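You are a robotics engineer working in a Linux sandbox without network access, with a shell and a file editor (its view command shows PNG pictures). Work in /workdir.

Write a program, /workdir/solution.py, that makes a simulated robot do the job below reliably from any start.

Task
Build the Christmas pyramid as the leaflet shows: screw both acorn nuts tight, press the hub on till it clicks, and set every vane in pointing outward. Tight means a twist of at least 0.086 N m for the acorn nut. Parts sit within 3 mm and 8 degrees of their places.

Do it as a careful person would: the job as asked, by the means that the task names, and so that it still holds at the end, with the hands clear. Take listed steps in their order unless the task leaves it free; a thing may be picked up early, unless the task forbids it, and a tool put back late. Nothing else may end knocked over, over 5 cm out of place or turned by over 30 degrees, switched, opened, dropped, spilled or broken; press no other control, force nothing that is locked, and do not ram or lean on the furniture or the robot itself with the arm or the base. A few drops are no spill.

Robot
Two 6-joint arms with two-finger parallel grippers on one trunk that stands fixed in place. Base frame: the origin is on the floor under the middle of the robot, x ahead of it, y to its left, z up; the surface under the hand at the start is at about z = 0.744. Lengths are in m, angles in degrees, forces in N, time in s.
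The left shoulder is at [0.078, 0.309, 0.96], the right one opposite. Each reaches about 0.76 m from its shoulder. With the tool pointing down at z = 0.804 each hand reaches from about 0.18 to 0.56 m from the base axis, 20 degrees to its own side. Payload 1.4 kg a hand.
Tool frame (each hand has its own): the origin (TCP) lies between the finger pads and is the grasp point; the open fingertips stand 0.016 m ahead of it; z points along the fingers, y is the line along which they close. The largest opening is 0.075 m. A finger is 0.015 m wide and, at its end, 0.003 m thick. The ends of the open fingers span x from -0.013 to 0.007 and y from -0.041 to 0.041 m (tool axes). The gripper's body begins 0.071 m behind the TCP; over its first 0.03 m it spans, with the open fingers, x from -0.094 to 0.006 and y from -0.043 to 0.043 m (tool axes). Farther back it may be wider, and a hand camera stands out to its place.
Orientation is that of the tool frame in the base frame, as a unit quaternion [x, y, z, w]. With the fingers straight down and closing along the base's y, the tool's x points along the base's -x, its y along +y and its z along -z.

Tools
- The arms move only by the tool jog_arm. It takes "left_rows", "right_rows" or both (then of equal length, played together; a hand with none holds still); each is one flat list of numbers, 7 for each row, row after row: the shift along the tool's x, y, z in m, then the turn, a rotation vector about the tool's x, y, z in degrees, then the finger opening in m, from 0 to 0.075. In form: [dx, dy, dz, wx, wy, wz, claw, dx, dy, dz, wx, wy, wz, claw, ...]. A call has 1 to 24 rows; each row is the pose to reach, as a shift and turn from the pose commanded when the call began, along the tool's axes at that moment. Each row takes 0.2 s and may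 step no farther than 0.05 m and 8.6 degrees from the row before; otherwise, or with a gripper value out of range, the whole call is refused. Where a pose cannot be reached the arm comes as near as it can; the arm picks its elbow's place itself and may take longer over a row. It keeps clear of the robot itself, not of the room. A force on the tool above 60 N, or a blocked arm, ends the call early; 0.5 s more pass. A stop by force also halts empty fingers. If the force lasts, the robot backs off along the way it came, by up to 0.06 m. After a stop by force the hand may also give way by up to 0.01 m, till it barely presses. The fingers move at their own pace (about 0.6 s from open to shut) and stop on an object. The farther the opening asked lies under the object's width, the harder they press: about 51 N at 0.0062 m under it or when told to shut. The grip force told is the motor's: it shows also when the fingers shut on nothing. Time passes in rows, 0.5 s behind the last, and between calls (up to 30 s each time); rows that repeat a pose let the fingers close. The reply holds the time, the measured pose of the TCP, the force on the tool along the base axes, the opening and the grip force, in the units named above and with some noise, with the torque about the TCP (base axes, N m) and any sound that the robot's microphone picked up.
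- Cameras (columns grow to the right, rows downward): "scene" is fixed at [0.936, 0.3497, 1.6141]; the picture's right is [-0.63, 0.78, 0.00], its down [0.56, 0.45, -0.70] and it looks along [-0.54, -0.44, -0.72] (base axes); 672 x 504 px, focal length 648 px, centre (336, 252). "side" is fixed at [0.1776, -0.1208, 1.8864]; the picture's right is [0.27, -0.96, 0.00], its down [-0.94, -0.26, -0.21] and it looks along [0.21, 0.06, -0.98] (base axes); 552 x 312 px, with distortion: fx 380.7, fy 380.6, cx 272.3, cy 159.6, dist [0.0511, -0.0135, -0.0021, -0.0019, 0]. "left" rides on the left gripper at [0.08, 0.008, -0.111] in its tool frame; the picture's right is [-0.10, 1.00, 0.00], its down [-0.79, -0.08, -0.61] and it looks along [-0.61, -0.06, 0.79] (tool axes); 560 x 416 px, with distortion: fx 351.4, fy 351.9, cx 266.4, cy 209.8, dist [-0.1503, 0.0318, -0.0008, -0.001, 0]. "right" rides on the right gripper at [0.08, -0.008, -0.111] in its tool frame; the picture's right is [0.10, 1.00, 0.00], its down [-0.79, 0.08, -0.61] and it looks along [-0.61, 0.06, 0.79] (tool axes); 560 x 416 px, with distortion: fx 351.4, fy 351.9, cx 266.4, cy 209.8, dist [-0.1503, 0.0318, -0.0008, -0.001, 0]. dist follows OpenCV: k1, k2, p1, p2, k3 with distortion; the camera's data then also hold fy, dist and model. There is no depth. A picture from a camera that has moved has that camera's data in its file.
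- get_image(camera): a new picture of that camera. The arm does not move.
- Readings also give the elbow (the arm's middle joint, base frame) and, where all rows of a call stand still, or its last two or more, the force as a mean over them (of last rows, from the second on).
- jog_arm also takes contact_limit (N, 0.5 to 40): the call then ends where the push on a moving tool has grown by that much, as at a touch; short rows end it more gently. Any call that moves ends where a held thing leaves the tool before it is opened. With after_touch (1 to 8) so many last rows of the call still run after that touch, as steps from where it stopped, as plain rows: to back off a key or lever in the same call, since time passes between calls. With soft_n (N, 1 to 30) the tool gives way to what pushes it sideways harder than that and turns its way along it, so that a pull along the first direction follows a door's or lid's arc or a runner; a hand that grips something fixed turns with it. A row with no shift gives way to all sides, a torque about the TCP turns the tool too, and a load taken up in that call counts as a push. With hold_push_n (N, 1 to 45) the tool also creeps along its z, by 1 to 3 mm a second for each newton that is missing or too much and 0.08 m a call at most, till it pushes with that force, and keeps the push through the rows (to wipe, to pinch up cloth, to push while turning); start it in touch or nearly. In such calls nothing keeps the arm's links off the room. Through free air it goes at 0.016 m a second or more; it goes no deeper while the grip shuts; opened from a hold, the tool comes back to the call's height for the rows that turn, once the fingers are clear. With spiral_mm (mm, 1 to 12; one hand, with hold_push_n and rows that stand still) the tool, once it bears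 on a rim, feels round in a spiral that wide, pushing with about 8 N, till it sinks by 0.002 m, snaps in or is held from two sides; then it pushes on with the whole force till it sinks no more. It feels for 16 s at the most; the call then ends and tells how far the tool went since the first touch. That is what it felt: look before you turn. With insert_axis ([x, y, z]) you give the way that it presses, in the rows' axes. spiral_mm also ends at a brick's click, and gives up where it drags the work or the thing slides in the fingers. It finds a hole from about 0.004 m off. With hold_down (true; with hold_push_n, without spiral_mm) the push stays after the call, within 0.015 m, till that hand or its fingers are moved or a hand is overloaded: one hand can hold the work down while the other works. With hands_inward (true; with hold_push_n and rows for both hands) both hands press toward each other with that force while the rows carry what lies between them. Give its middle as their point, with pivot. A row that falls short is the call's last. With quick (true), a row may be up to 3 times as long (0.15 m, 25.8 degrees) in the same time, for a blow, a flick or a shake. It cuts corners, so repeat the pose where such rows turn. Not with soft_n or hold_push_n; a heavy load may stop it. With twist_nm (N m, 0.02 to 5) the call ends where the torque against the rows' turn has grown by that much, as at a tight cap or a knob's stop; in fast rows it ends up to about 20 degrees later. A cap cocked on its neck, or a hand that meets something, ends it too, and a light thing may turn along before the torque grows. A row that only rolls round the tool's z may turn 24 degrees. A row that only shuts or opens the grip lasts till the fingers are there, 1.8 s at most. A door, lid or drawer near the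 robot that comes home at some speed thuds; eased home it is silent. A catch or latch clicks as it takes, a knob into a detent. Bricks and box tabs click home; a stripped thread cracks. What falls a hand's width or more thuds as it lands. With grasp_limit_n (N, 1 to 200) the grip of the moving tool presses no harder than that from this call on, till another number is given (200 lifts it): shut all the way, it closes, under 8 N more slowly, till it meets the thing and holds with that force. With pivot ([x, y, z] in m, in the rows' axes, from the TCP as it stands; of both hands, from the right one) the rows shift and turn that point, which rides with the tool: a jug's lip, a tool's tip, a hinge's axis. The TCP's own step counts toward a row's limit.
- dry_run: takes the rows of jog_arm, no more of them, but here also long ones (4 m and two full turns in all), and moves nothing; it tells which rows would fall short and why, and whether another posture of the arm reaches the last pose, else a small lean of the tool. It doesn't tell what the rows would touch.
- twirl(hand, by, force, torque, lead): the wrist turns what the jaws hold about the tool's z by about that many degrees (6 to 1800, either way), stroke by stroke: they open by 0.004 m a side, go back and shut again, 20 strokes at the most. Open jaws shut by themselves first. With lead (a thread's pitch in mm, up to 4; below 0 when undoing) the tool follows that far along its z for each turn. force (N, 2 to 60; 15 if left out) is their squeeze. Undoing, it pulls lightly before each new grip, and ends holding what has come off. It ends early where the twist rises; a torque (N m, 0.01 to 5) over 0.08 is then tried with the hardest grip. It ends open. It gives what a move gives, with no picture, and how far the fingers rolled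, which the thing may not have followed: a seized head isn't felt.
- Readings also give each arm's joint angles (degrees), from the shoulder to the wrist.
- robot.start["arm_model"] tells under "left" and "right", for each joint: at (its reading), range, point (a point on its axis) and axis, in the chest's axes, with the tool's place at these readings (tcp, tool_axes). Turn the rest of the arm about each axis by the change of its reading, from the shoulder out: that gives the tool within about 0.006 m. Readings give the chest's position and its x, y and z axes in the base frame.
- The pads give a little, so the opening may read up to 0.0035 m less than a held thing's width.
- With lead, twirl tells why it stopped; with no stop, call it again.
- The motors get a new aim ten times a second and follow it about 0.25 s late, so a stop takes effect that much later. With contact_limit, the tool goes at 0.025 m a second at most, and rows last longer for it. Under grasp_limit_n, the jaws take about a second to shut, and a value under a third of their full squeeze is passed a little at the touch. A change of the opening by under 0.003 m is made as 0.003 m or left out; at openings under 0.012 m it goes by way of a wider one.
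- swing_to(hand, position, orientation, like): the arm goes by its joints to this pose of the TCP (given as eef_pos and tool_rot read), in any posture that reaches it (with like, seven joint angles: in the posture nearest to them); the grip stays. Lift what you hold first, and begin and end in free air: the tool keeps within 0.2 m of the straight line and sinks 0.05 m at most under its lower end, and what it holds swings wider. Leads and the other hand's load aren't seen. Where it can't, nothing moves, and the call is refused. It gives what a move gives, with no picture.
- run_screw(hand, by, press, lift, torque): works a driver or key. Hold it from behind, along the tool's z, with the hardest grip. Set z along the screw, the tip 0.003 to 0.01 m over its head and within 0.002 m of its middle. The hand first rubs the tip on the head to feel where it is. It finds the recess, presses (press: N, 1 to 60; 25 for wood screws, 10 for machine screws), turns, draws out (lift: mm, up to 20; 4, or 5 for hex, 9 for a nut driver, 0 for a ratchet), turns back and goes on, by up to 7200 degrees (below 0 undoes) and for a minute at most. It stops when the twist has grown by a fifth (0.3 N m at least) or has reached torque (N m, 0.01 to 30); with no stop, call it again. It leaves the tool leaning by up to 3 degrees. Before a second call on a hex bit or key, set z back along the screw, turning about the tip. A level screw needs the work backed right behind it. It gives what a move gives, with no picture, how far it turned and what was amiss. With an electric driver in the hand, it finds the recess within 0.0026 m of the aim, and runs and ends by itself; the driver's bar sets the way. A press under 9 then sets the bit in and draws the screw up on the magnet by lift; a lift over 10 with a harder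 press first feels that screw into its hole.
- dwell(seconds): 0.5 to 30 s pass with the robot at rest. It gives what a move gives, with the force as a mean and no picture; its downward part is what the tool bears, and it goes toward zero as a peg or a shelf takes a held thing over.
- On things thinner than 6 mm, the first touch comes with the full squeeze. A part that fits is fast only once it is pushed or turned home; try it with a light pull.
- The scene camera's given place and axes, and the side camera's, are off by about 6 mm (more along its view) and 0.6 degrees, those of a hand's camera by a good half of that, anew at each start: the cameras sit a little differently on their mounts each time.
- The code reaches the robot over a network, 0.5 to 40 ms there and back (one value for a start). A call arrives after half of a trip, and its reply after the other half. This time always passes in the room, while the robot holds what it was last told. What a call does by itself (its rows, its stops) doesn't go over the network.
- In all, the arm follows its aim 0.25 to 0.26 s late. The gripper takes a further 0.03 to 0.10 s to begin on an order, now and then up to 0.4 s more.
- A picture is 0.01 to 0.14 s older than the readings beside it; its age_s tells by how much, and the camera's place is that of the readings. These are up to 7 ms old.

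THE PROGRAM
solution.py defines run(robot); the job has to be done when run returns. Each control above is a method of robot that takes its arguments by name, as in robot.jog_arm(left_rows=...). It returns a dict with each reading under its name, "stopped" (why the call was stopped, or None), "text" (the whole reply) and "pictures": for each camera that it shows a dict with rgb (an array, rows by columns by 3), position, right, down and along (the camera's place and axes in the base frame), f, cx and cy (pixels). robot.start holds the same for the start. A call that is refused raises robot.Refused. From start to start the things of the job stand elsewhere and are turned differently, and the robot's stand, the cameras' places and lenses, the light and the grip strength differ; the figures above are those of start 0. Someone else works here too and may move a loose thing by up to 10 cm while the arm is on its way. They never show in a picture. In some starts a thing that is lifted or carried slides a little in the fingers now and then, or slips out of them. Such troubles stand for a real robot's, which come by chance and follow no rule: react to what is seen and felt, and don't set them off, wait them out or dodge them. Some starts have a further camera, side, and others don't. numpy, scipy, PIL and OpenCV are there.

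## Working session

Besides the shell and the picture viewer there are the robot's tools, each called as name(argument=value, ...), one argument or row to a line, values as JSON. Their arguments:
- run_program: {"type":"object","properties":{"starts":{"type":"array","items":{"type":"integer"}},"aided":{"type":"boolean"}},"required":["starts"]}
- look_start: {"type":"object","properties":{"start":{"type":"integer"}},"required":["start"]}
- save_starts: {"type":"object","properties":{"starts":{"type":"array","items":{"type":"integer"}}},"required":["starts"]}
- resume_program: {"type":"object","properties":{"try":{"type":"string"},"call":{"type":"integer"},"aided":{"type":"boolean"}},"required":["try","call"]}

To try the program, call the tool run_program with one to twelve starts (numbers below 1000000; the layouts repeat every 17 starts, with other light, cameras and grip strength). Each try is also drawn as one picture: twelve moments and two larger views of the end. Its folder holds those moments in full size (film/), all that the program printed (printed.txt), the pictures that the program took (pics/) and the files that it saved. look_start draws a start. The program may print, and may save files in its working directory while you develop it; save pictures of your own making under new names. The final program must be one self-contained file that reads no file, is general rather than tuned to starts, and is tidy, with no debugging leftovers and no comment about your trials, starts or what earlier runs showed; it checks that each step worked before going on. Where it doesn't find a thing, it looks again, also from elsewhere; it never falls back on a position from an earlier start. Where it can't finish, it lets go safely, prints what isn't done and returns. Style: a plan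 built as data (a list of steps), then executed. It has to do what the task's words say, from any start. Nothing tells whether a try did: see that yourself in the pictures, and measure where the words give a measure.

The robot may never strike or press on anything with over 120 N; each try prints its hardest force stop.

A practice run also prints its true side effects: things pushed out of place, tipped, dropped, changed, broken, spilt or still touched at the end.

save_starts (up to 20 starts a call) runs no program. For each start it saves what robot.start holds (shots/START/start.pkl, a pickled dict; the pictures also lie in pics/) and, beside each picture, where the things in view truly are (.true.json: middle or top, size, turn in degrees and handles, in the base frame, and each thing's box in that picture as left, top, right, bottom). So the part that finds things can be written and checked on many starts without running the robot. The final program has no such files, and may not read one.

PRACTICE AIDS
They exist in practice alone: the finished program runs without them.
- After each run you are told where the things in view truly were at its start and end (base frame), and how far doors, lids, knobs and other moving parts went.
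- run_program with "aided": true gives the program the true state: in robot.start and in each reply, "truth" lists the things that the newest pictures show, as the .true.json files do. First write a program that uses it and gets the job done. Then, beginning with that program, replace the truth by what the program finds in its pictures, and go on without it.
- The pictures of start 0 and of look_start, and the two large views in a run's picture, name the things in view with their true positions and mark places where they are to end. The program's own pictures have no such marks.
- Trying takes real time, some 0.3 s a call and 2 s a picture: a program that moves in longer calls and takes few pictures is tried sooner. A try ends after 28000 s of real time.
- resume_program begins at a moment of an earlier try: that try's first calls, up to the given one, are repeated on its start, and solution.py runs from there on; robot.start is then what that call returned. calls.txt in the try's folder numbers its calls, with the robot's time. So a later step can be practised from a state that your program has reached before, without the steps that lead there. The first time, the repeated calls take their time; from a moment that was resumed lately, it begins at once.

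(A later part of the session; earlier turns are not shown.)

run_program(
  starts=[220,221,222,223,224,225,226,227,228,229,230,231],
)

```text
start 220: the program ran to its end; ended at 949 s after 390 calls; force stops 0; side effects: none; picture: runs/067_start220/film.png
truly, at the start (base frame, m): carousel with spindle middle [0.494, 0.185, 0.827], turned -67.0 degrees; turned angel middle [0.481, 0.413, 0.746], turned 128.0 degrees; turned spruce middle [0.461, 0.327, 0.773], turned 113.0 degrees; turned pillar middle [0.525, 0.282, 0.821], turned -97.0 degrees; turned pillar middle [0.532, 0.342, 0.821], turned -97.0 degrees; cross beam middle [0.243, 0.014, 0.761], turned -97.0 degrees; pyramid vane middle [0.43, -0.19, 0.774], turned -7.0 degrees; pyramid vane middle [0.421, -0.269, 0.774], turned -7.0 degrees; pyramid vane middle [0.411, -0.349, 0.774], turned -7.0 degrees; pyramid vane middle [0.281, -0.172, 0.774], turned -7.0 degrees; pyramid vane middle [0.272, -0.252, 0.774], turned -7.0 degrees; pyramid vane middle [0.262, -0.331, 0.774], turned -7.0 degrees; wax tea light middle [0.227, 0.149, 0.752], turned 76.0 degrees; wax tea light middle [0.283, 0.252, 0.756], turned 33.0 degrees; wax tea light middle [0.31, 0.309, 0.756], turned 76.0 degrees; wax tea light middle [0.338, 0.381, 0.756], turned 82.0 degrees
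truly, at the end (base frame, m): carousel with spindle middle [0.406, -0.005, 0.848], turned 171.0 degrees; turned angel middle [0.411, 0.026, 0.797], turned 50.0 degrees; turned spruce middle [0.401, -0.036, 0.797], turned -20.0 degrees; turned pillar middle [0.395, -0.078, 0.825], turned -98.0 degrees; turned pillar middle [0.418, 0.068, 0.825], turned -99.0 degrees; cross beam middle [0.281, 0.044, 0.761], turned -104.0 degrees; pyramid vane middle [0.43, -0.19, 0.774], turned -7.0 degrees; pyramid vane middle [0.421, -0.269, 0.774], turned -7.0 degrees; pyramid vane middle [0.411, -0.349, 0.774], turned -7.0 degrees; pyramid vane middle [0.281, -0.172, 0.774], turned -7.0 degrees; pyramid vane middle [0.272, -0.252, 0.774], turned -7.0 degrees; pyramid vane middle [0.262, -0.331, 0.774], turned -7.0 degrees; wax tea light middle [0.478, 0.036, 0.768], turned 167.0 degrees; wax tea light middle [0.464, -0.065, 0.768], turned 111.0 degrees; wax tea light middle [0.335, -0.045, 0.768], turned 42.0 degrees; wax tea light middle [0.349, 0.055, 0.768], turned 107.0 degrees
set in beam: the beam slipped out of the fingers
set in beam: the beam cannot be taken where it lies
set in beam: the beam cannot be taken where it lies
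set in beam: the beam cannot be taken where it lies
set in beam: the beam cannot be taken where it lies
set in beam: the beam cannot be taken where it lies
set in beam: the beam cannot be taken where it lies
set in beam: the beam cannot be taken where it lies
set in beam: the beam cannot be taken where it lies
set in beam: the beam cannot be taken where it lies
set in beam: the beam cannot be taken where it lies
set in beam: the beam cannot be taken where it lies
set in beam: the beam cannot be taken where it lies
set in beam: the beam cannot be taken where it lies
set in beam: the beam cannot be taken where it lies
Not done: set in beam, set in nut, screw tight nut, set in nut, screw tight nut, set in hub, press home hub, set in vane, set in vane, set in vane, set in vane, set in vane, set in vane, check pyramid

start 221: the program ran to its end; ended at 1771 s after 858 calls; force stops 0; side effects: none; picture: runs/067_start221/film.png
truly, at the start (base frame, m): carousel with spindle middle [0.526, 0.007, 0.835], turned -171.0 degrees; turned angel middle [0.485, 0.249, 0.769], turned -110.0 degrees; turned spruce middle [0.336, 0.182, 0.781], turned 5.0 degrees; turned pillar middle [0.557, 0.122, 0.829], turned -96.0 degrees; turned pillar middle [0.563, 0.182, 0.829], turned -96.0 degrees; cross beam middle [0.28, -0.152, 0.769], turned -96.0 degrees; pyramid vane middle [0.472, -0.351, 0.782], turned -6.0 degrees; pyramid vane middle [0.464, -0.431, 0.782], turned -6.0 degrees; pyramid vane middle [0.456, -0.511, 0.782], turned -6.0 degrees; pyramid vane middle [0.322, -0.337, 0.782], turned -6.0 degrees; pyramid vane middle [0.314, -0.416, 0.782], turned -6.0 degrees; pyramid vane middle [0.307, -0.496, 0.782], turned -6.0 degrees; wax tea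 light middle [0.341, 0.044, 0.764], turned 177.0 degrees; wax tea light middle [0.269, 0.069, 0.76], turned -146.0 degrees; wax tea light middle [0.332, 0.135, 0.764], turned -96.0 degrees; wax tea light middle [0.336, 0.26, 0.758], turned -126.0 degrees
truly, at the end (base frame, m): carousel with spindle middle [0.437, -0.164, 0.856], turned -111.0 degrees; turned angel middle [0.408, -0.153, 0.805], turned -46.0 degrees; turned spruce middle [0.465, -0.176, 0.805], turned 83.0 degrees; turned pillar middle [0.428, -0.238, 0.833], turned -100.0 degrees; turned pillar middle [0.445, -0.091, 0.833], turned -100.0 degrees; cross beam middle [0.437, -0.165, 0.891], turned 84.0 degrees; pyramid vane middle [0.379, -0.133, 0.942], turned 151.0 degrees; pyramid vane middle [0.494, -0.196, 0.942], turned -29.0 degrees; pyramid vane middle [0.437, -0.23, 0.942], turned -89.0 degrees; pyramid vane middle [0.381, -0.198, 0.942], turned -149.0 degrees; pyramid vane middle [0.436, -0.099, 0.942], turned 91.0 degrees; pyramid vane middle [0.493, -0.131, 0.942], turned 31.0 degrees; wax tea light middle [0.507, -0.121, 0.776], turned 161.0 degrees; wax tea light middle [0.496, -0.223, 0.776], turned 152.0 degrees; wax tea light middle [0.366, -0.208, 0.776], turned -126.0 degrees; wax tea light middle [0.378, -0.107, 0.776], turned 159.0 degrees
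The nut resists 0.17 N m after 5.9 turns.
The nut resists 0.19 N m after 6.0 turns.
The pyramid is built.

start 222: the program ran to its end; ended at 2019 s after 933 calls; force stops 0; side effects: none; picture: runs/067_start222/film.png
truly, at the start (base frame, m): carousel with spindle middle [0.505, 0.116, 0.828], turned -57.0 degrees; turned angel middle [0.36, 0.215, 0.773], turned 146.0 degrees; turned spruce middle [0.536, 0.361, 0.746], turned 5.0 degrees; turned pillar middle [0.52, 0.217, 0.822], turned -87.0 degrees; turned pillar middle [0.517, 0.277, 0.822], turned -87.0 degrees; cross beam middle [0.286, -0.095, 0.762], turned -87.0 degrees; pyramid vane middle [0.506, -0.265, 0.775], turned 3.0 degrees; pyramid vane middle [0.509, -0.344, 0.775], turned 3.0 degrees; pyramid vane middle [0.513, -0.424, 0.775], turned 3.0 degrees; pyramid vane middle [0.356, -0.272, 0.775], turned 3.0 degrees; pyramid vane middle [0.36, -0.352, 0.775], turned 3.0 degrees; pyramid vane middle [0.364, -0.432, 0.775], turned 3.0 degrees; wax tea light middle [0.303, 0.056, 0.757], turned -87.0 degrees; wax tea light middle [0.251, 0.303, 0.757], turned 43.0 degrees; wax tea light middle [0.284, 0.226, 0.757], turned 105.0 degrees; wax tea light middle [0.396, 0.319, 0.753], turned 1.0 degrees
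truly, at the end (base frame, m): carousel with spindle middle [0.454, -0.084, 0.849], turned 106.0 degrees; turned angel middle [0.484, -0.076, 0.797], turned -56.0 degrees; turned spruce middle [0.425, -0.092, 0.797], turned -84.0 degrees; turned pillar middle [0.458, -0.158, 0.826], turned -89.0 degrees; turned pillar middle [0.45, -0.01, 0.826], turned -89.0 degrees; cross beam middle [0.455, -0.084, 0.884], turned 93.0 degrees; pyramid vane middle [0.397, -0.051, 0.935], turned 150.0 degrees; pyramid vane middle [0.454, -0.019, 0.935], turned 90.0 degrees; pyramid vane middle [0.398, -0.117, 0.935], turned -150.0 degrees; pyramid vane middle [0.511, -0.051, 0.935], turned 30.0 degrees; pyramid vane middle [0.511, -0.117, 0.935], turned -30.0 degrees; pyramid vane middle [0.454, -0.149, 0.935], turned -90.0 degrees; wax tea light middle [0.522, -0.132, 0.769], turned -128.0 degrees; wax tea light middle [0.391, -0.139, 0.769], turned -115.0 degrees; wax tea light middle [0.516, -0.03, 0.769], turned 120.0 degrees; wax tea light middle [0.386, -0.037, 0.769], turned 127.0 degrees
The nut resists 0.17 N m after 6.0 turns.
The nut resists 0.20 N m after 5.8 turns.
The pyramid is built.

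start 223: the program ran to its end; ended at 2187 s after 1007 calls; force stops 0; side effects: none; picture: runs/067_start223/film.png
truly, at the start (base frame, m): carousel with spindle middle [0.525, 0.25, 0.83], turned -59.0 degrees; turned angel middle [0.443, 0.386, 0.776], turned -14.0 degrees; turned spruce middle [0.47, 0.505, 0.749], turned 168.0 degrees; turned pillar middle [0.544, 0.35, 0.825], turned -89.0 degrees; turned pillar middle [0.543, 0.41, 0.825], turned -89.0 degrees; cross beam middle [0.3, 0.046, 0.765], turned -89.0 degrees; pyramid vane middle [0.514, -0.13, 0.777], turned 1.0 degrees; pyramid vane middle [0.515, -0.21, 0.777], turned 1.0 degrees; pyramid vane middle [0.516, -0.29, 0.777], turned 1.0 degrees; pyramid vane middle [0.364, -0.133, 0.777], turned 1.0 degrees; pyramid vane middle [0.365, -0.213, 0.777], turned 1.0 degrees; pyramid vane middle [0.366, -0.293, 0.777], turned 1.0 degrees; wax tea light middle [0.278, 0.266, 0.76], turned 63.0 degrees; wax tea light middle [0.263, 0.404, 0.755], turned -71.0 degrees; wax tea light middle [0.349, 0.356, 0.76], turned 177.0 degrees; wax tea light middle [0.329, 0.432, 0.76], turned 6.0 degrees
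truly, at the end (base frame, m): carousel with spindle middle [0.459, 0.049, 0.851], turned 40.0 degrees; turned angel middle [0.439, 0.073, 0.8], turned -13.0 degrees; turned spruce middle [0.478, 0.025, 0.8], turned -93.0 degrees; turned pillar middle [0.459, -0.025, 0.829], turned 177.0 degrees; turned pillar middle [0.458, 0.123, 0.829], turned -93.0 degrees; cross beam middle [0.459, 0.049, 0.887], turned -89.0 degrees; pyramid vane middle [0.46, -0.016, 0.937], turned -89.0 degrees; pyramid vane middle [0.516, 0.018, 0.937], turned -29.0 degrees; pyramid vane middle [0.403, 0.015, 0.937], turned -149.0 degrees; pyramid vane middle [0.402, 0.081, 0.937], turned 151.0 degrees; pyramid vane middle [0.458, 0.115, 0.937], turned 91.0 degrees; pyramid vane middle [0.515, 0.083, 0.937], turned 31.0 degrees; wax tea light middle [0.525, -0.001, 0.772], turned -82.0 degrees; wax tea light middle [0.523, 0.101, 0.772], turned 18.0 degrees; wax tea light middle [0.394, -0.003, 0.772], turned 102.0 degrees; wax tea light middle [0.393, 0.099, 0.772], turned 9.0 degrees
set in carousel: the carousel is not where it was
set in spruce: the spruce is not where it was
The nut resists 0.17 N m after 5.9 turns.
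The nut resists 0.19 N m after 5.8 turns.
The pyramid is built.

start 224: the program ran to its end; ended at 1958 s after 908 calls; force stops 0; side effects: none; picture: runs/067_start224/film.png
truly, at the start (base frame, m): carousel with spindle middle [0.507, 0.141, 0.823], turned -65.0 degrees; turned angel middle [0.439, 0.302, 0.769], turned -82.0 degrees; turned spruce middle [0.46, 0.382, 0.742], turned -171.0 degrees; turned pillar middle [0.534, 0.239, 0.818], turned -95.0 degrees; turned pillar middle [0.539, 0.299, 0.818], turned -95.0 degrees; cross beam middle [0.262, -0.04, 0.758], turned -95.0 degrees; pyramid vane middle [0.458, -0.236, 0.77], turned -5.0 degrees; pyramid vane middle [0.451, -0.316, 0.77], turned -5.0 degrees; pyramid vane middle [0.445, -0.395, 0.77], turned -5.0 degrees; pyramid vane middle [0.308, -0.224, 0.77], turned -5.0 degrees; pyramid vane middle [0.302, -0.304, 0.77], turned -5.0 degrees; pyramid vane middle [0.295, -0.383, 0.77], turned -5.0 degrees; wax tea light middle [0.298, 0.108, 0.753], turned -95.0 degrees; wax tea light middle [0.304, 0.178, 0.753], turned -95.0 degrees; wax tea light middle [0.309, 0.248, 0.753], turned -95.0 degrees; wax tea light middle [0.307, 0.306, 0.753], turned 179.0 degrees
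truly, at the end (base frame, m): carousel with spindle middle [0.421, -0.052, 0.844], turned 111.0 degrees; turned angel middle [0.391, -0.063, 0.793], turned -16.0 degrees; turned spruce middle [0.45, -0.041, 0.793], turned -175.0 degrees; turned pillar middle [0.415, -0.126, 0.822], turned -98.0 degrees; turned pillar middle [0.427, 0.022, 0.822], turned -98.0 degrees; cross beam middle [0.421, -0.052, 0.88], turned -95.0 degrees; pyramid vane middle [0.477, -0.086, 0.93], turned -31.0 degrees; pyramid vane middle [0.478, -0.021, 0.93], turned 29.0 degrees; pyramid vane middle [0.419, -0.118, 0.93], turned -91.0 degrees; pyramid vane middle [0.422, 0.013, 0.93], turned 89.0 degrees; pyramid vane middle [0.364, -0.084, 0.93], turned -151.0 degrees; pyramid vane middle [0.365, -0.019, 0.93], turned 149.0 degrees; wax tea light middle [0.482, -0.108, 0.765], turned -74.0 degrees; wax tea light middle [0.491, -0.007, 0.765], turned -89.0 degrees; wax tea light middle [0.351, -0.097, 0.765], turned 177.0 degrees; wax tea light middle [0.36, 0.005, 0.765], turned -145.0 degrees
set in carousel: the carousel is not where it was
The nut resists 0.17 N m after 5.8 turns.
The nut resists 0.20 N m after 5.8 turns.
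The pyramid is built.

start 225: the program ran to its end; ended at 1973 s after 920 calls; force stops 0; side effects: none; picture: runs/067_start225/film.png
truly, at the start (base frame, m): carousel with spindle middle [0.574, 0.069, 0.833], turned -76.0 degrees; turned angel middle [0.535, 0.187, 0.778], turned -119.0 degrees; turned spruce middle [0.564, 0.237, 0.779], turned -79.0 degrees; turned pillar middle [0.601, 0.181, 0.827], turned -91.0 degrees; turned pillar middle [0.602, 0.241, 0.827], turned -91.0 degrees; cross beam middle [0.346, -0.113, 0.767], turned -91.0 degrees; pyramid vane middle [0.552, -0.298, 0.78], turned -1.0 degrees; pyramid vane middle [0.55, -0.378, 0.78], turned -1.0 degrees; pyramid vane middle [0.549, -0.458, 0.78], turned -1.0 degrees; pyramid vane middle [0.402, -0.294, 0.78], turned -1.0 degrees; pyramid vane middle [0.4, -0.374, 0.78], turned -1.0 degrees; pyramid vane middle [0.399, -0.454, 0.78], turned -1.0 degrees; wax tea light middle [0.339, 0.043, 0.762], turned -13.0 degrees; wax tea light middle [0.304, 0.116, 0.75], turned 0.0 degrees; wax tea light middle [0.421, 0.225, 0.762], turned 128.0 degrees; wax tea light middle [0.411, 0.308, 0.75], turned -100.0 degrees
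truly, at the end (base frame, m): carousel with spindle middle [0.505, -0.116, 0.854], turned -108.0 degrees; turned angel middle [0.535, -0.126, 0.802], turned -146.0 degrees; turned spruce middle [0.475, -0.107, 0.803], turned -107.0 degrees; turned pillar middle [0.503, -0.191, 0.831], turned -95.0 degrees; turned pillar middle [0.507, -0.043, 0.831], turned -95.0 degrees; cross beam middle [0.504, -0.117, 0.889], turned 89.0 degrees; pyramid vane middle [0.474, -0.058, 0.94], turned 118.0 degrees; pyramid vane middle [0.54, -0.061, 0.94], turned 58.0 degrees; pyramid vane middle [0.57, -0.119, 0.94], turned -2.0 degrees; pyramid vane middle [0.47, -0.172, 0.94], turned -122.0 degrees; pyramid vane middle [0.535, -0.174, 0.94], turned -62.0 degrees; pyramid vane middle [0.439, -0.114, 0.94], turned 178.0 degrees; wax tea light middle [0.571, -0.067, 0.774], turned 25.0 degrees; wax tea light middle [0.569, -0.17, 0.774], turned 117.0 degrees; wax tea light middle [0.438, -0.166, 0.774], turned 139.0 degrees; wax tea light middle [0.441, -0.064, 0.774], turned -121.0 degrees
set in angel: the angel slipped out of the fingers
The nut resists 0.18 N m after 5.8 turns.
The nut resists 0.22 N m after 5.8 turns.
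The pyramid is built.

start 226: the program ran to its end; ended at 3188 s after 1177 calls; force stops 0; side effects: none; picture: runs/067_start226/film.png
truly, at the start (base frame, m): carousel with spindle middle [0.452, 0.184, 0.825], turned -60.0 degrees; turned angel middle [0.424, 0.4, 0.759], turned 21.0 degrees; turned spruce middle [0.412, 0.326, 0.771], turned 71.0 degrees; turned pillar middle [0.472, 0.284, 0.82], turned -90.0 degrees; turned pillar middle [0.471, 0.344, 0.82], turned -90.0 degrees; cross beam middle [0.224, -0.016, 0.76], turned -90.0 degrees; pyramid vane middle [0.435, -0.196, 0.772], turned 0.0 degrees; pyramid vane middle [0.435, -0.276, 0.772], turned 0.0 degrees; pyramid vane middle [0.435, -0.356, 0.772], turned 0.0 degrees; pyramid vane middle [0.285, -0.196, 0.772], turned 0.0 degrees; pyramid vane middle [0.285, -0.276, 0.772], turned 0.0 degrees; pyramid vane middle [0.285, -0.356, 0.772], turned 0.0 degrees; wax tea light middle [0.247, 0.134, 0.755], turned -90.0 degrees; wax tea light middle [0.196, 0.215, 0.752], turned 163.0 degrees; wax tea light middle [0.247, 0.274, 0.755], turned -90.0 degrees; wax tea light middle [0.264, 0.347, 0.755], turned -18.0 degrees
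truly, at the end (base frame, m): carousel with spindle middle [0.389, -0.023, 0.846], turned -114.0 degrees; turned angel middle [0.417, -0.036, 0.795], turned -28.0 degrees; turned spruce middle [0.36, -0.01, 0.795], turned 167.0 degrees; turned pillar middle [0.39, -0.097, 0.824], turned -179.0 degrees; turned pillar middle [0.387, 0.051, 0.824], turned -2.0 degrees; cross beam middle [0.389, -0.022, 0.882], turned -89.0 degrees; pyramid vane middle [0.237, -0.039, 0.76], turned 42.0 degrees; pyramid vane middle [0.435, -0.276, 0.772], turned 0.0 degrees; pyramid vane middle [0.435, -0.356, 0.772], turned 0.0 degrees; pyramid vane middle [0.285, -0.196, 0.772], turned 0.0 degrees; pyramid vane middle [0.285, -0.276, 0.772], turned 0.0 degrees; pyramid vane middle [0.285, -0.356, 0.772], turned 0.0 degrees; wax tea light middle [0.455, -0.073, 0.767], turned -149.0 degrees; wax tea light middle [0.322, 0.028, 0.767], turned -119.0 degrees; wax tea light middle [0.453, 0.029, 0.767], turned -7.0 degrees; wax tea light middle [0.324, -0.075, 0.767], turned 166.0 degrees
set in carousel: the carousel is not where it was
set in pillar: the pillar cannot be set down as it is held
set in pillar: the pillar slipped out of the fingers
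The nut resists 0.20 N m after 5.9 turns.
screw tight nut: the nut is not between the fingers
set in nut: the nut cannot be taken where it lies
set in nut: the nut cannot be taken where it lies
set in nut: the nut cannot be taken where it lies
set in nut: the nut cannot be taken where it lies
set in nut: no nut is to be seen
set in nut: no nut is to be seen
set in nut: no nut is to be seen
set in nut: no nut is to be seen
set in nut: no nut is to be seen
set in nut: no nut is to be seen
set in nut: no nut is to be seen
set in nut: no nut is to be seen
set in nut: no nut is to be seen
set in nut: no nut is to be seen
Not done: set in nut, screw tight nut, set in hub, press home hub, set in vane, set in vane, set in vane, set in vane, set in vane, set in vane, check pyramid

start 227: the program ran to its end; ended at 2251 s after 1035 calls; force stops 0; side effects: none; picture: runs/067_start227/film.png
truly, at the start (base frame, m): carousel with spindle middle [0.622, 0.17, 0.835], turned -66.0 degrees; turned angel middle [0.604, 0.422, 0.754], turned 166.0 degrees; turned spruce middle [0.5, 0.375, 0.781], turned 133.0 degrees; turned pillar middle [0.653, 0.267, 0.83], turned -96.0 degrees; turned pillar middle [0.66, 0.326, 0.83], turned -96.0 degrees; cross beam middle [0.372, -0.004, 0.77], turned -96.0 degrees; pyramid vane middle [0.561, -0.206, 0.782], turned -6.0 degrees; pyramid vane middle [0.552, -0.286, 0.782], turned -6.0 degrees; pyramid vane middle [0.543, -0.365, 0.782], turned -6.0 degrees; pyramid vane middle [0.412, -0.189, 0.782], turned -6.0 degrees; pyramid vane middle [0.403, -0.269, 0.782], turned -6.0 degrees; pyramid vane middle [0.394, -0.348, 0.782], turned -6.0 degrees; wax tea light middle [0.377, 0.13, 0.765], turned 150.0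 degrees; wax tea light middle [0.42, 0.212, 0.765], turned -96.0 degrees; wax tea light middle [0.428, 0.282, 0.765], turned -96.0 degrees; wax tea light middle [0.541, 0.314, 0.765], turned -150.0 degrees
truly, at the end (base frame, m): carousel with spindle middle [0.529, -0.022, 0.856], turned 51.0 degrees; turned angel middle [0.505, -0.002, 0.805], turned 120.0 degrees; turned spruce middle [0.554, -0.041, 0.805], turned -27.0 degrees; turned pillar middle [0.521, -0.095, 0.834], turned -101.0 degrees; turned pillar middle [0.538, 0.052, 0.834], turned -100.0 degrees; cross beam middle [0.53, -0.022, 0.892], turned -96.0 degrees; pyramid vane middle [0.514, 0.042, 0.942], turned 104.0 degrees; pyramid vane middle [0.466, -0.003, 0.942], turned 164.0 degrees; pyramid vane middle [0.482, -0.067, 0.942], turned -136.0 degrees; pyramid vane middle [0.576, 0.024, 0.942], turned 44.0 degrees; pyramid vane middle [0.545, -0.085, 0.942], turned -76.0 degrees; pyramid vane middle [0.592, -0.04, 0.942], turned -16.0 degrees; wax tea light middle [0.588, -0.08, 0.777], turned 136.0 degrees; wax tea light middle [0.6, 0.022, 0.777], turned -55.0 degrees; wax tea light middle [0.458, -0.064, 0.777], turned -78.0 degrees; wax tea light middle [0.47, 0.037, 0.777], turned -19.0 degrees
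set in beam: the beam slipped out of the fingers
set in beam: the beam cannot be taken where it lies
set in beam: the beam cannot be set down as it is held
set in beam: the beam slipped out of the fingers
set in beam: the beam slipped out of the fingers
The nut resists 0.17 N m after 5.8 turns.
The nut resists 0.19 N m after 5.9 turns.
The pyramid is built.

start 228: the program ran to its end; ended at 1967 s after 891 calls; force stops 0; side effects: none; picture: runs/067_start228/film.png
truly, at the start (base frame, m): carousel with spindle middle [0.564, -0.009, 0.832], turned -67.0 degrees; turned angel middle [0.371, 0.257, 0.752], turned -178.0 degrees; turned spruce middle [0.495, 0.254, 0.751], turned -11.0 degrees; turned pillar middle [0.596, 0.088, 0.826], turned -97.0 degrees; turned pillar middle [0.603, 0.148, 0.826], turned -97.0 degrees; cross beam middle [0.313, -0.18, 0.766], turned -97.0 degrees; pyramid vane middle [0.5, -0.384, 0.779], turned -7.0 degrees; pyramid vane middle [0.491, -0.463, 0.779], turned -7.0 degrees; pyramid vane middle [0.481, -0.543, 0.779], turned -7.0 degrees; pyramid vane middle [0.351, -0.366, 0.779], turned -7.0 degrees; pyramid vane middle [0.342, -0.445, 0.779], turned -7.0 degrees; pyramid vane middle [0.332, -0.525, 0.779], turned -7.0 degrees; wax tea light middle [0.334, -0.052, 0.761], turned -51.0 degrees; wax tea light middle [0.363, 0.036, 0.761], turned -97.0 degrees; wax tea light middle [0.455, 0.1, 0.761], turned 141.0 degrees; wax tea light middle [0.535, 0.098, 0.761], turned -31.0 degrees
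truly, at the end (base frame, m): carousel with spindle middle [0.471, -0.199, 0.853], turned 48.0 degrees; turned angel middle [0.448, -0.178, 0.802], turned -174.0 degrees; turned spruce middle [0.494, -0.219, 0.802], turned -75.0 degrees; turned pillar middle [0.462, -0.272, 0.83], turned -100.0 degrees; turned pillar middle [0.48, -0.125, 0.83], turned -100.0 degrees; cross beam middle [0.471, -0.199, 0.888], turned 83.0 degrees; pyramid vane middle [0.406, -0.187, 0.939], turned 170.0 degrees; pyramid vane middle [0.429, -0.249, 0.939], turned -130.0 degrees; pyramid vane middle [0.535, -0.21, 0.939], turned -10.0 degrees; pyramid vane middle [0.513, -0.149, 0.939], turned 50.0 degrees; pyramid vane middle [0.493, -0.26, 0.939], turned -70.0 degrees; pyramid vane middle [0.449, -0.137, 0.939], turned 110.0 degrees; wax tea light middle [0.53, -0.257, 0.773], turned -43.0 degrees; wax tea light middle [0.542, -0.155, 0.773], turned -130.0 degrees; wax tea light middle [0.4, -0.241, 0.773], turned 179.0 degrees; wax tea light middle [0.413, -0.14, 0.773], turned -31.0 degrees
The nut resists 0.19 N m after 6.0 turns.
The nut resists 0.21 N m after 5.8 turns.
The pyramid is built.

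start 229: the program ran to its end; ended at 2077 s after 1000 calls; force stops 0; side effects: none; picture: runs/067_start229/film.png
truly, at the start (base frame, m): carousel with spindle middle [0.63, 0.099, 0.828], turned -67.0 degrees; turned angel middle [0.582, 0.206, 0.774], turned -97.0 degrees; turned spruce middle [0.464, 0.28, 0.774], turned 98.0 degrees; turned pillar middle [0.661, 0.196, 0.823], turned -97.0 degrees; turned pillar middle [0.668, 0.256, 0.823], turned -97.0 degrees; cross beam middle [0.379, -0.073, 0.763], turned -97.0 degrees; pyramid vane middle [0.567, -0.276, 0.776], turned -7.0 degrees; pyramid vane middle [0.558, -0.355, 0.776], turned -7.0 degrees; pyramid vane middle [0.548, -0.435, 0.776], turned -7.0 degrees; pyramid vane middle [0.418, -0.258, 0.776], turned -7.0 degrees; pyramid vane middle [0.409, -0.338, 0.776], turned -7.0 degrees; pyramid vane middle [0.399, -0.417, 0.776], turned -7.0 degrees; wax tea light middle [0.39, 0.293, 0.754], turned 177.0 degrees; wax tea light middle [0.405, 0.15, 0.758], turned 173.0 degrees; wax tea light middle [0.436, 0.213, 0.758], turned -97.0 degrees; wax tea light middle [0.536, 0.311, 0.758], turned 148.0 degrees
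truly, at the end (base frame, m): carousel with spindle middle [0.537, -0.092, 0.849], turned -98.0 degrees; turned angel middle [0.568, -0.096, 0.798], turned 36.0 degrees; turned spruce middle [0.506, -0.087, 0.798], turned 124.0 degrees; turned pillar middle [0.528, -0.165, 0.827], turned -101.0 degrees; turned pillar middle [0.546, -0.018, 0.827], turned -100.0 degrees; cross beam middle [0.537, -0.092, 0.885], turned -97.0 degrees; pyramid vane middle [0.536, -0.157, 0.936], turned -91.0 degrees; pyramid vane middle [0.593, -0.126, 0.936], turned -31.0 degrees; pyramid vane middle [0.48, -0.123, 0.936], turned -151.0 degrees; pyramid vane middle [0.539, -0.026, 0.936], turned 89.0 degrees; pyramid vane middle [0.595, -0.06, 0.936], turned 29.0 degrees; pyramid vane middle [0.481, -0.058, 0.936], turned 149.0 degrees; wax tea light middle [0.478, -0.032, 0.77], turned -106.0 degrees; wax tea light middle [0.596, -0.15, 0.77], turned 160.0 degrees; wax tea light middle [0.608, -0.048, 0.77], turned -167.0 degrees; wax tea light middle [0.466, -0.135, 0.77], turned 92.0 degrees
set in tea light: the tea light is not where it was
The nut resists 0.17 N m after 5.9 turns.
The nut resists 0.20 N m after 5.9 turns.
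set in vane: the vane cannot be set down as it is held
The pyramid is built.

start 230: the program ran to its end; ended at 2143 s after 1016 calls; force stops 0; side effects: none; picture: runs/067_start230/film.png
truly, at the start (base frame, m): carousel with spindle middle [0.633, 0.006, 0.838], turned -64.0 degrees; turned angel middle [0.499, 0.253, 0.757], turned -172.0 degrees; turned spruce middle [0.569, 0.206, 0.784], turned 94.0 degrees; turned pillar middle [0.66, 0.104, 0.833], turned -94.0 degrees; turned pillar middle [0.664, 0.164, 0.833], turned -94.0 degrees; cross beam middle [0.39, -0.178, 0.773], turned -94.0 degrees; pyramid vane middle [0.587, -0.372, 0.785], turned -4.0 degrees; pyramid vane middle [0.581, -0.452, 0.785], turned -4.0 degrees; pyramid vane middle [0.575, -0.532, 0.785], turned -4.0 degrees; pyramid vane middle [0.437, -0.361, 0.785], turned -4.0 degrees; pyramid vane middle [0.432, -0.441, 0.785], turned -4.0 degrees; pyramid vane middle [0.426, -0.521, 0.785], turned -4.0 degrees; wax tea light middle [0.425, -0.03, 0.768], turned -94.0 degrees; wax tea light middle [0.43, 0.04, 0.768], turned -94.0 degrees; wax tea light middle [0.435, 0.11, 0.768], turned -94.0 degrees; wax tea light middle [0.433, 0.204, 0.768], turned 79.0 degrees
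truly, at the end (base frame, m): carousel with spindle middle [0.549, -0.189, 0.859], turned 93.0 degrees; turned angel middle [0.58, -0.188, 0.808], turned -21.0 degrees; turned spruce middle [0.518, -0.19, 0.808], turned -134.0 degrees; turned pillar middle [0.544, -0.263, 0.837], turned -96.0 degrees; turned pillar middle [0.555, -0.116, 0.837], turned -97.0 degrees; cross beam middle [0.55, -0.189, 0.895], turned 86.0 degrees; pyramid vane middle [0.561, -0.253, 0.946], turned -79.0 degrees; pyramid vane middle [0.611, -0.211, 0.945], turned -19.0 degrees; pyramid vane middle [0.599, -0.146, 0.945], turned 41.0 degrees; pyramid vane middle [0.487, -0.167, 0.946], turned 161.0 degrees; pyramid vane middle [0.537, -0.125, 0.945], turned 101.0 degrees; pyramid vane middle [0.499, -0.232, 0.946], turned -139.0 degrees; wax tea light middle [0.61, -0.245, 0.78], turned -154.0 degrees; wax tea light middle [0.618, -0.143, 0.78], turned -74.0 degrees; wax tea light middle [0.479, -0.235, 0.78], turned -117.0 degrees; wax tea light middle [0.487, -0.134, 0.78], turned 80.0 degrees
The nut resists 0.17 N m after 5.9 turns.
The nut resists 0.17 N m after 6.0 turns.
The pyramid is built.

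start 231: the program ran to its end; ended at 2275 s after 1054 calls; force stops 0; side effects: none; picture: runs/067_start231/film.png
truly, at the start (base frame, m): carousel with spindle middle [0.552, 0.218, 0.827], turned -60.0 degrees; turned angel middle [0.361, 0.332, 0.773], turned 67.0 degrees; turned spruce middle [0.513, 0.321, 0.773], turned -73.0 degrees; turned pillar middle [0.573, 0.318, 0.822], turned -90.0 degrees; turned pillar middle [0.573, 0.378, 0.822], turned -90.0 degrees; cross beam middle [0.321, 0.02, 0.762], turned -90.0 degrees; pyramid vane middle [0.53, -0.162, 0.775], turned 0.0 degrees; pyramid vane middle [0.529, -0.242, 0.775], turned 0.0 degrees; pyramid vane middle [0.529, -0.322, 0.775], turned 0.0 degrees; pyramid vane middle [0.38, -0.16, 0.775], turned 0.0 degrees; pyramid vane middle [0.379, -0.24, 0.775], turned 0.0 degrees; pyramid vane middle [0.379, -0.32, 0.775], turned 0.0 degrees; wax tea light middle [0.317, 0.155, 0.757], turned 86.0 degrees; wax tea light middle [0.306, 0.281, 0.757], turned -28.0 degrees; wax tea light middle [0.402, 0.411, 0.757], turned 94.0 degrees; wax tea light middle [0.348, 0.38, 0.757], turned -90.0 degrees
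truly, at the end (base frame, m): carousel with spindle middle [0.478, 0.019, 0.848], turned -154.0 degrees; turned angel middle [0.491, -0.009, 0.797], turned 146.0 degrees; turned spruce middle [0.465, 0.047, 0.797], turned -179.0 degrees; turned pillar middle [0.478, -0.055, 0.826], turned 176.0 degrees; turned pillar middle [0.478, 0.093, 0.826], turned -93.0 degrees; cross beam middle [0.478, 0.018, 0.884], turned -90.0 degrees; pyramid vane middle [0.537, -0.01, 0.934], turned -26.0 degrees; pyramid vane middle [0.483, -0.047, 0.934], turned -86.0 degrees; pyramid vane middle [0.424, -0.018, 0.935], turned -146.0 degrees; pyramid vane middle [0.419, 0.047, 0.935], turned 154.0 degrees; pyramid vane middle [0.474, 0.084, 0.935], turned 94.0 degrees; pyramid vane middle [0.532, 0.055, 0.934], turned 34.0 degrees; wax tea light middle [0.543, -0.033, 0.769], turned 52.0 degrees; wax tea light middle [0.544, 0.069, 0.769], turned 58.0 degrees; wax tea light middle [0.413, 0.069, 0.769], turned 97.0 degrees; wax tea light middle [0.413, -0.032, 0.769], turned -116.0 degrees
set in spruce: the spruce slipped out of the fingers
The nut resists 0.18 N m after 5.8 turns.
The nut resists 0.20 N m after 5.8 turns.
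The pyramid is built.
```

```bash
cd /workdir; ls runs | tail -14; cat runs/067_start220/printed.txt; echo ------; cat runs/067_start226/printed.txt; ls runs/067_start226/pics | wc -l; ls runs/067_start220/pics | wc -l; wc -l src/*
```

```text
found0.pkl
found1.pkl
found10.pkl
found11.pkl
found12.pkl
found2.pkl
found3.pkl
found4.pkl
found6.pkl
found7.pkl
found8.pkl
found9.pkl
route1.pkl
route6.pkl
set in beam: the beam slipped out of the fingers
set in beam: the beam cannot be taken where it lies
set in beam: the beam cannot be taken where it lies
set in beam: the beam cannot be taken where it lies
set in beam: the beam cannot be taken where it lies
set in beam: the beam cannot be taken where it lies
set in beam: the beam cannot be taken where it lies
set in beam: the beam cannot be taken where it lies
set in beam: the beam cannot be taken where it lies
set in beam: the beam cannot be taken where it lies
set in beam: the beam cannot be taken where it lies
set in beam: the beam cannot be taken where it lies
set in beam: the beam cannot be taken where it lies
set in beam: the beam cannot be taken where it lies
set in beam: the beam cannot be taken where it lies
Not done: set in beam, set in nut, screw tight nut, set in nut, screw tight nut, set in hub, press home hub, set in vane, set in vane, set in vane, set in vane, set in vane, set in vane, check pyramid
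------
set in carousel: the carousel is not where it was
set in pillar: the pillar cannot be set down as it is held
set in pillar: the pillar slipped out of the fingers
The nut resists 0.20 N m after 5.9 turns.
screw tight nut: the nut is not between the fingers
set in nut: the nut cannot be taken where it lies
set in nut: the nut cannot be taken where it lies
set in nut: the nut cannot be taken where it lies
set in nut: the nut cannot be taken where it lies
set in nut: no nut is to be seen
set in nut: no nut is to be seen
set in nut: no nut is to be seen
set in nut: no nut is to be seen
set in nut: no nut is to be seen
set in nut: no nut is to be seen
set in nut: no nut is to be seen
set in nut: no nut is to be seen
set in nut: no nut is to be seen
set in nut: no nut is to be seen
Not done: set in nut, screw tight nut, set in hub, press home hub, set in vane, set in vane, set in vane, set in vane, set in vane, set in vane, check pyramid
778
242
   134 src/10_math.py
   192 src/20_shapes.py
    94 src/30_arm.py
   336 src/40_vision.py
    92 src/50_parts.py
   120 src/55_kinds.py
   313 src/60_hand.py
   167 src/65_bench.py
   247 src/70_plan.py
   310 src/80_find.py
   377 src/85_handle.py
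   359 src/90_job.py
  2741 total
```

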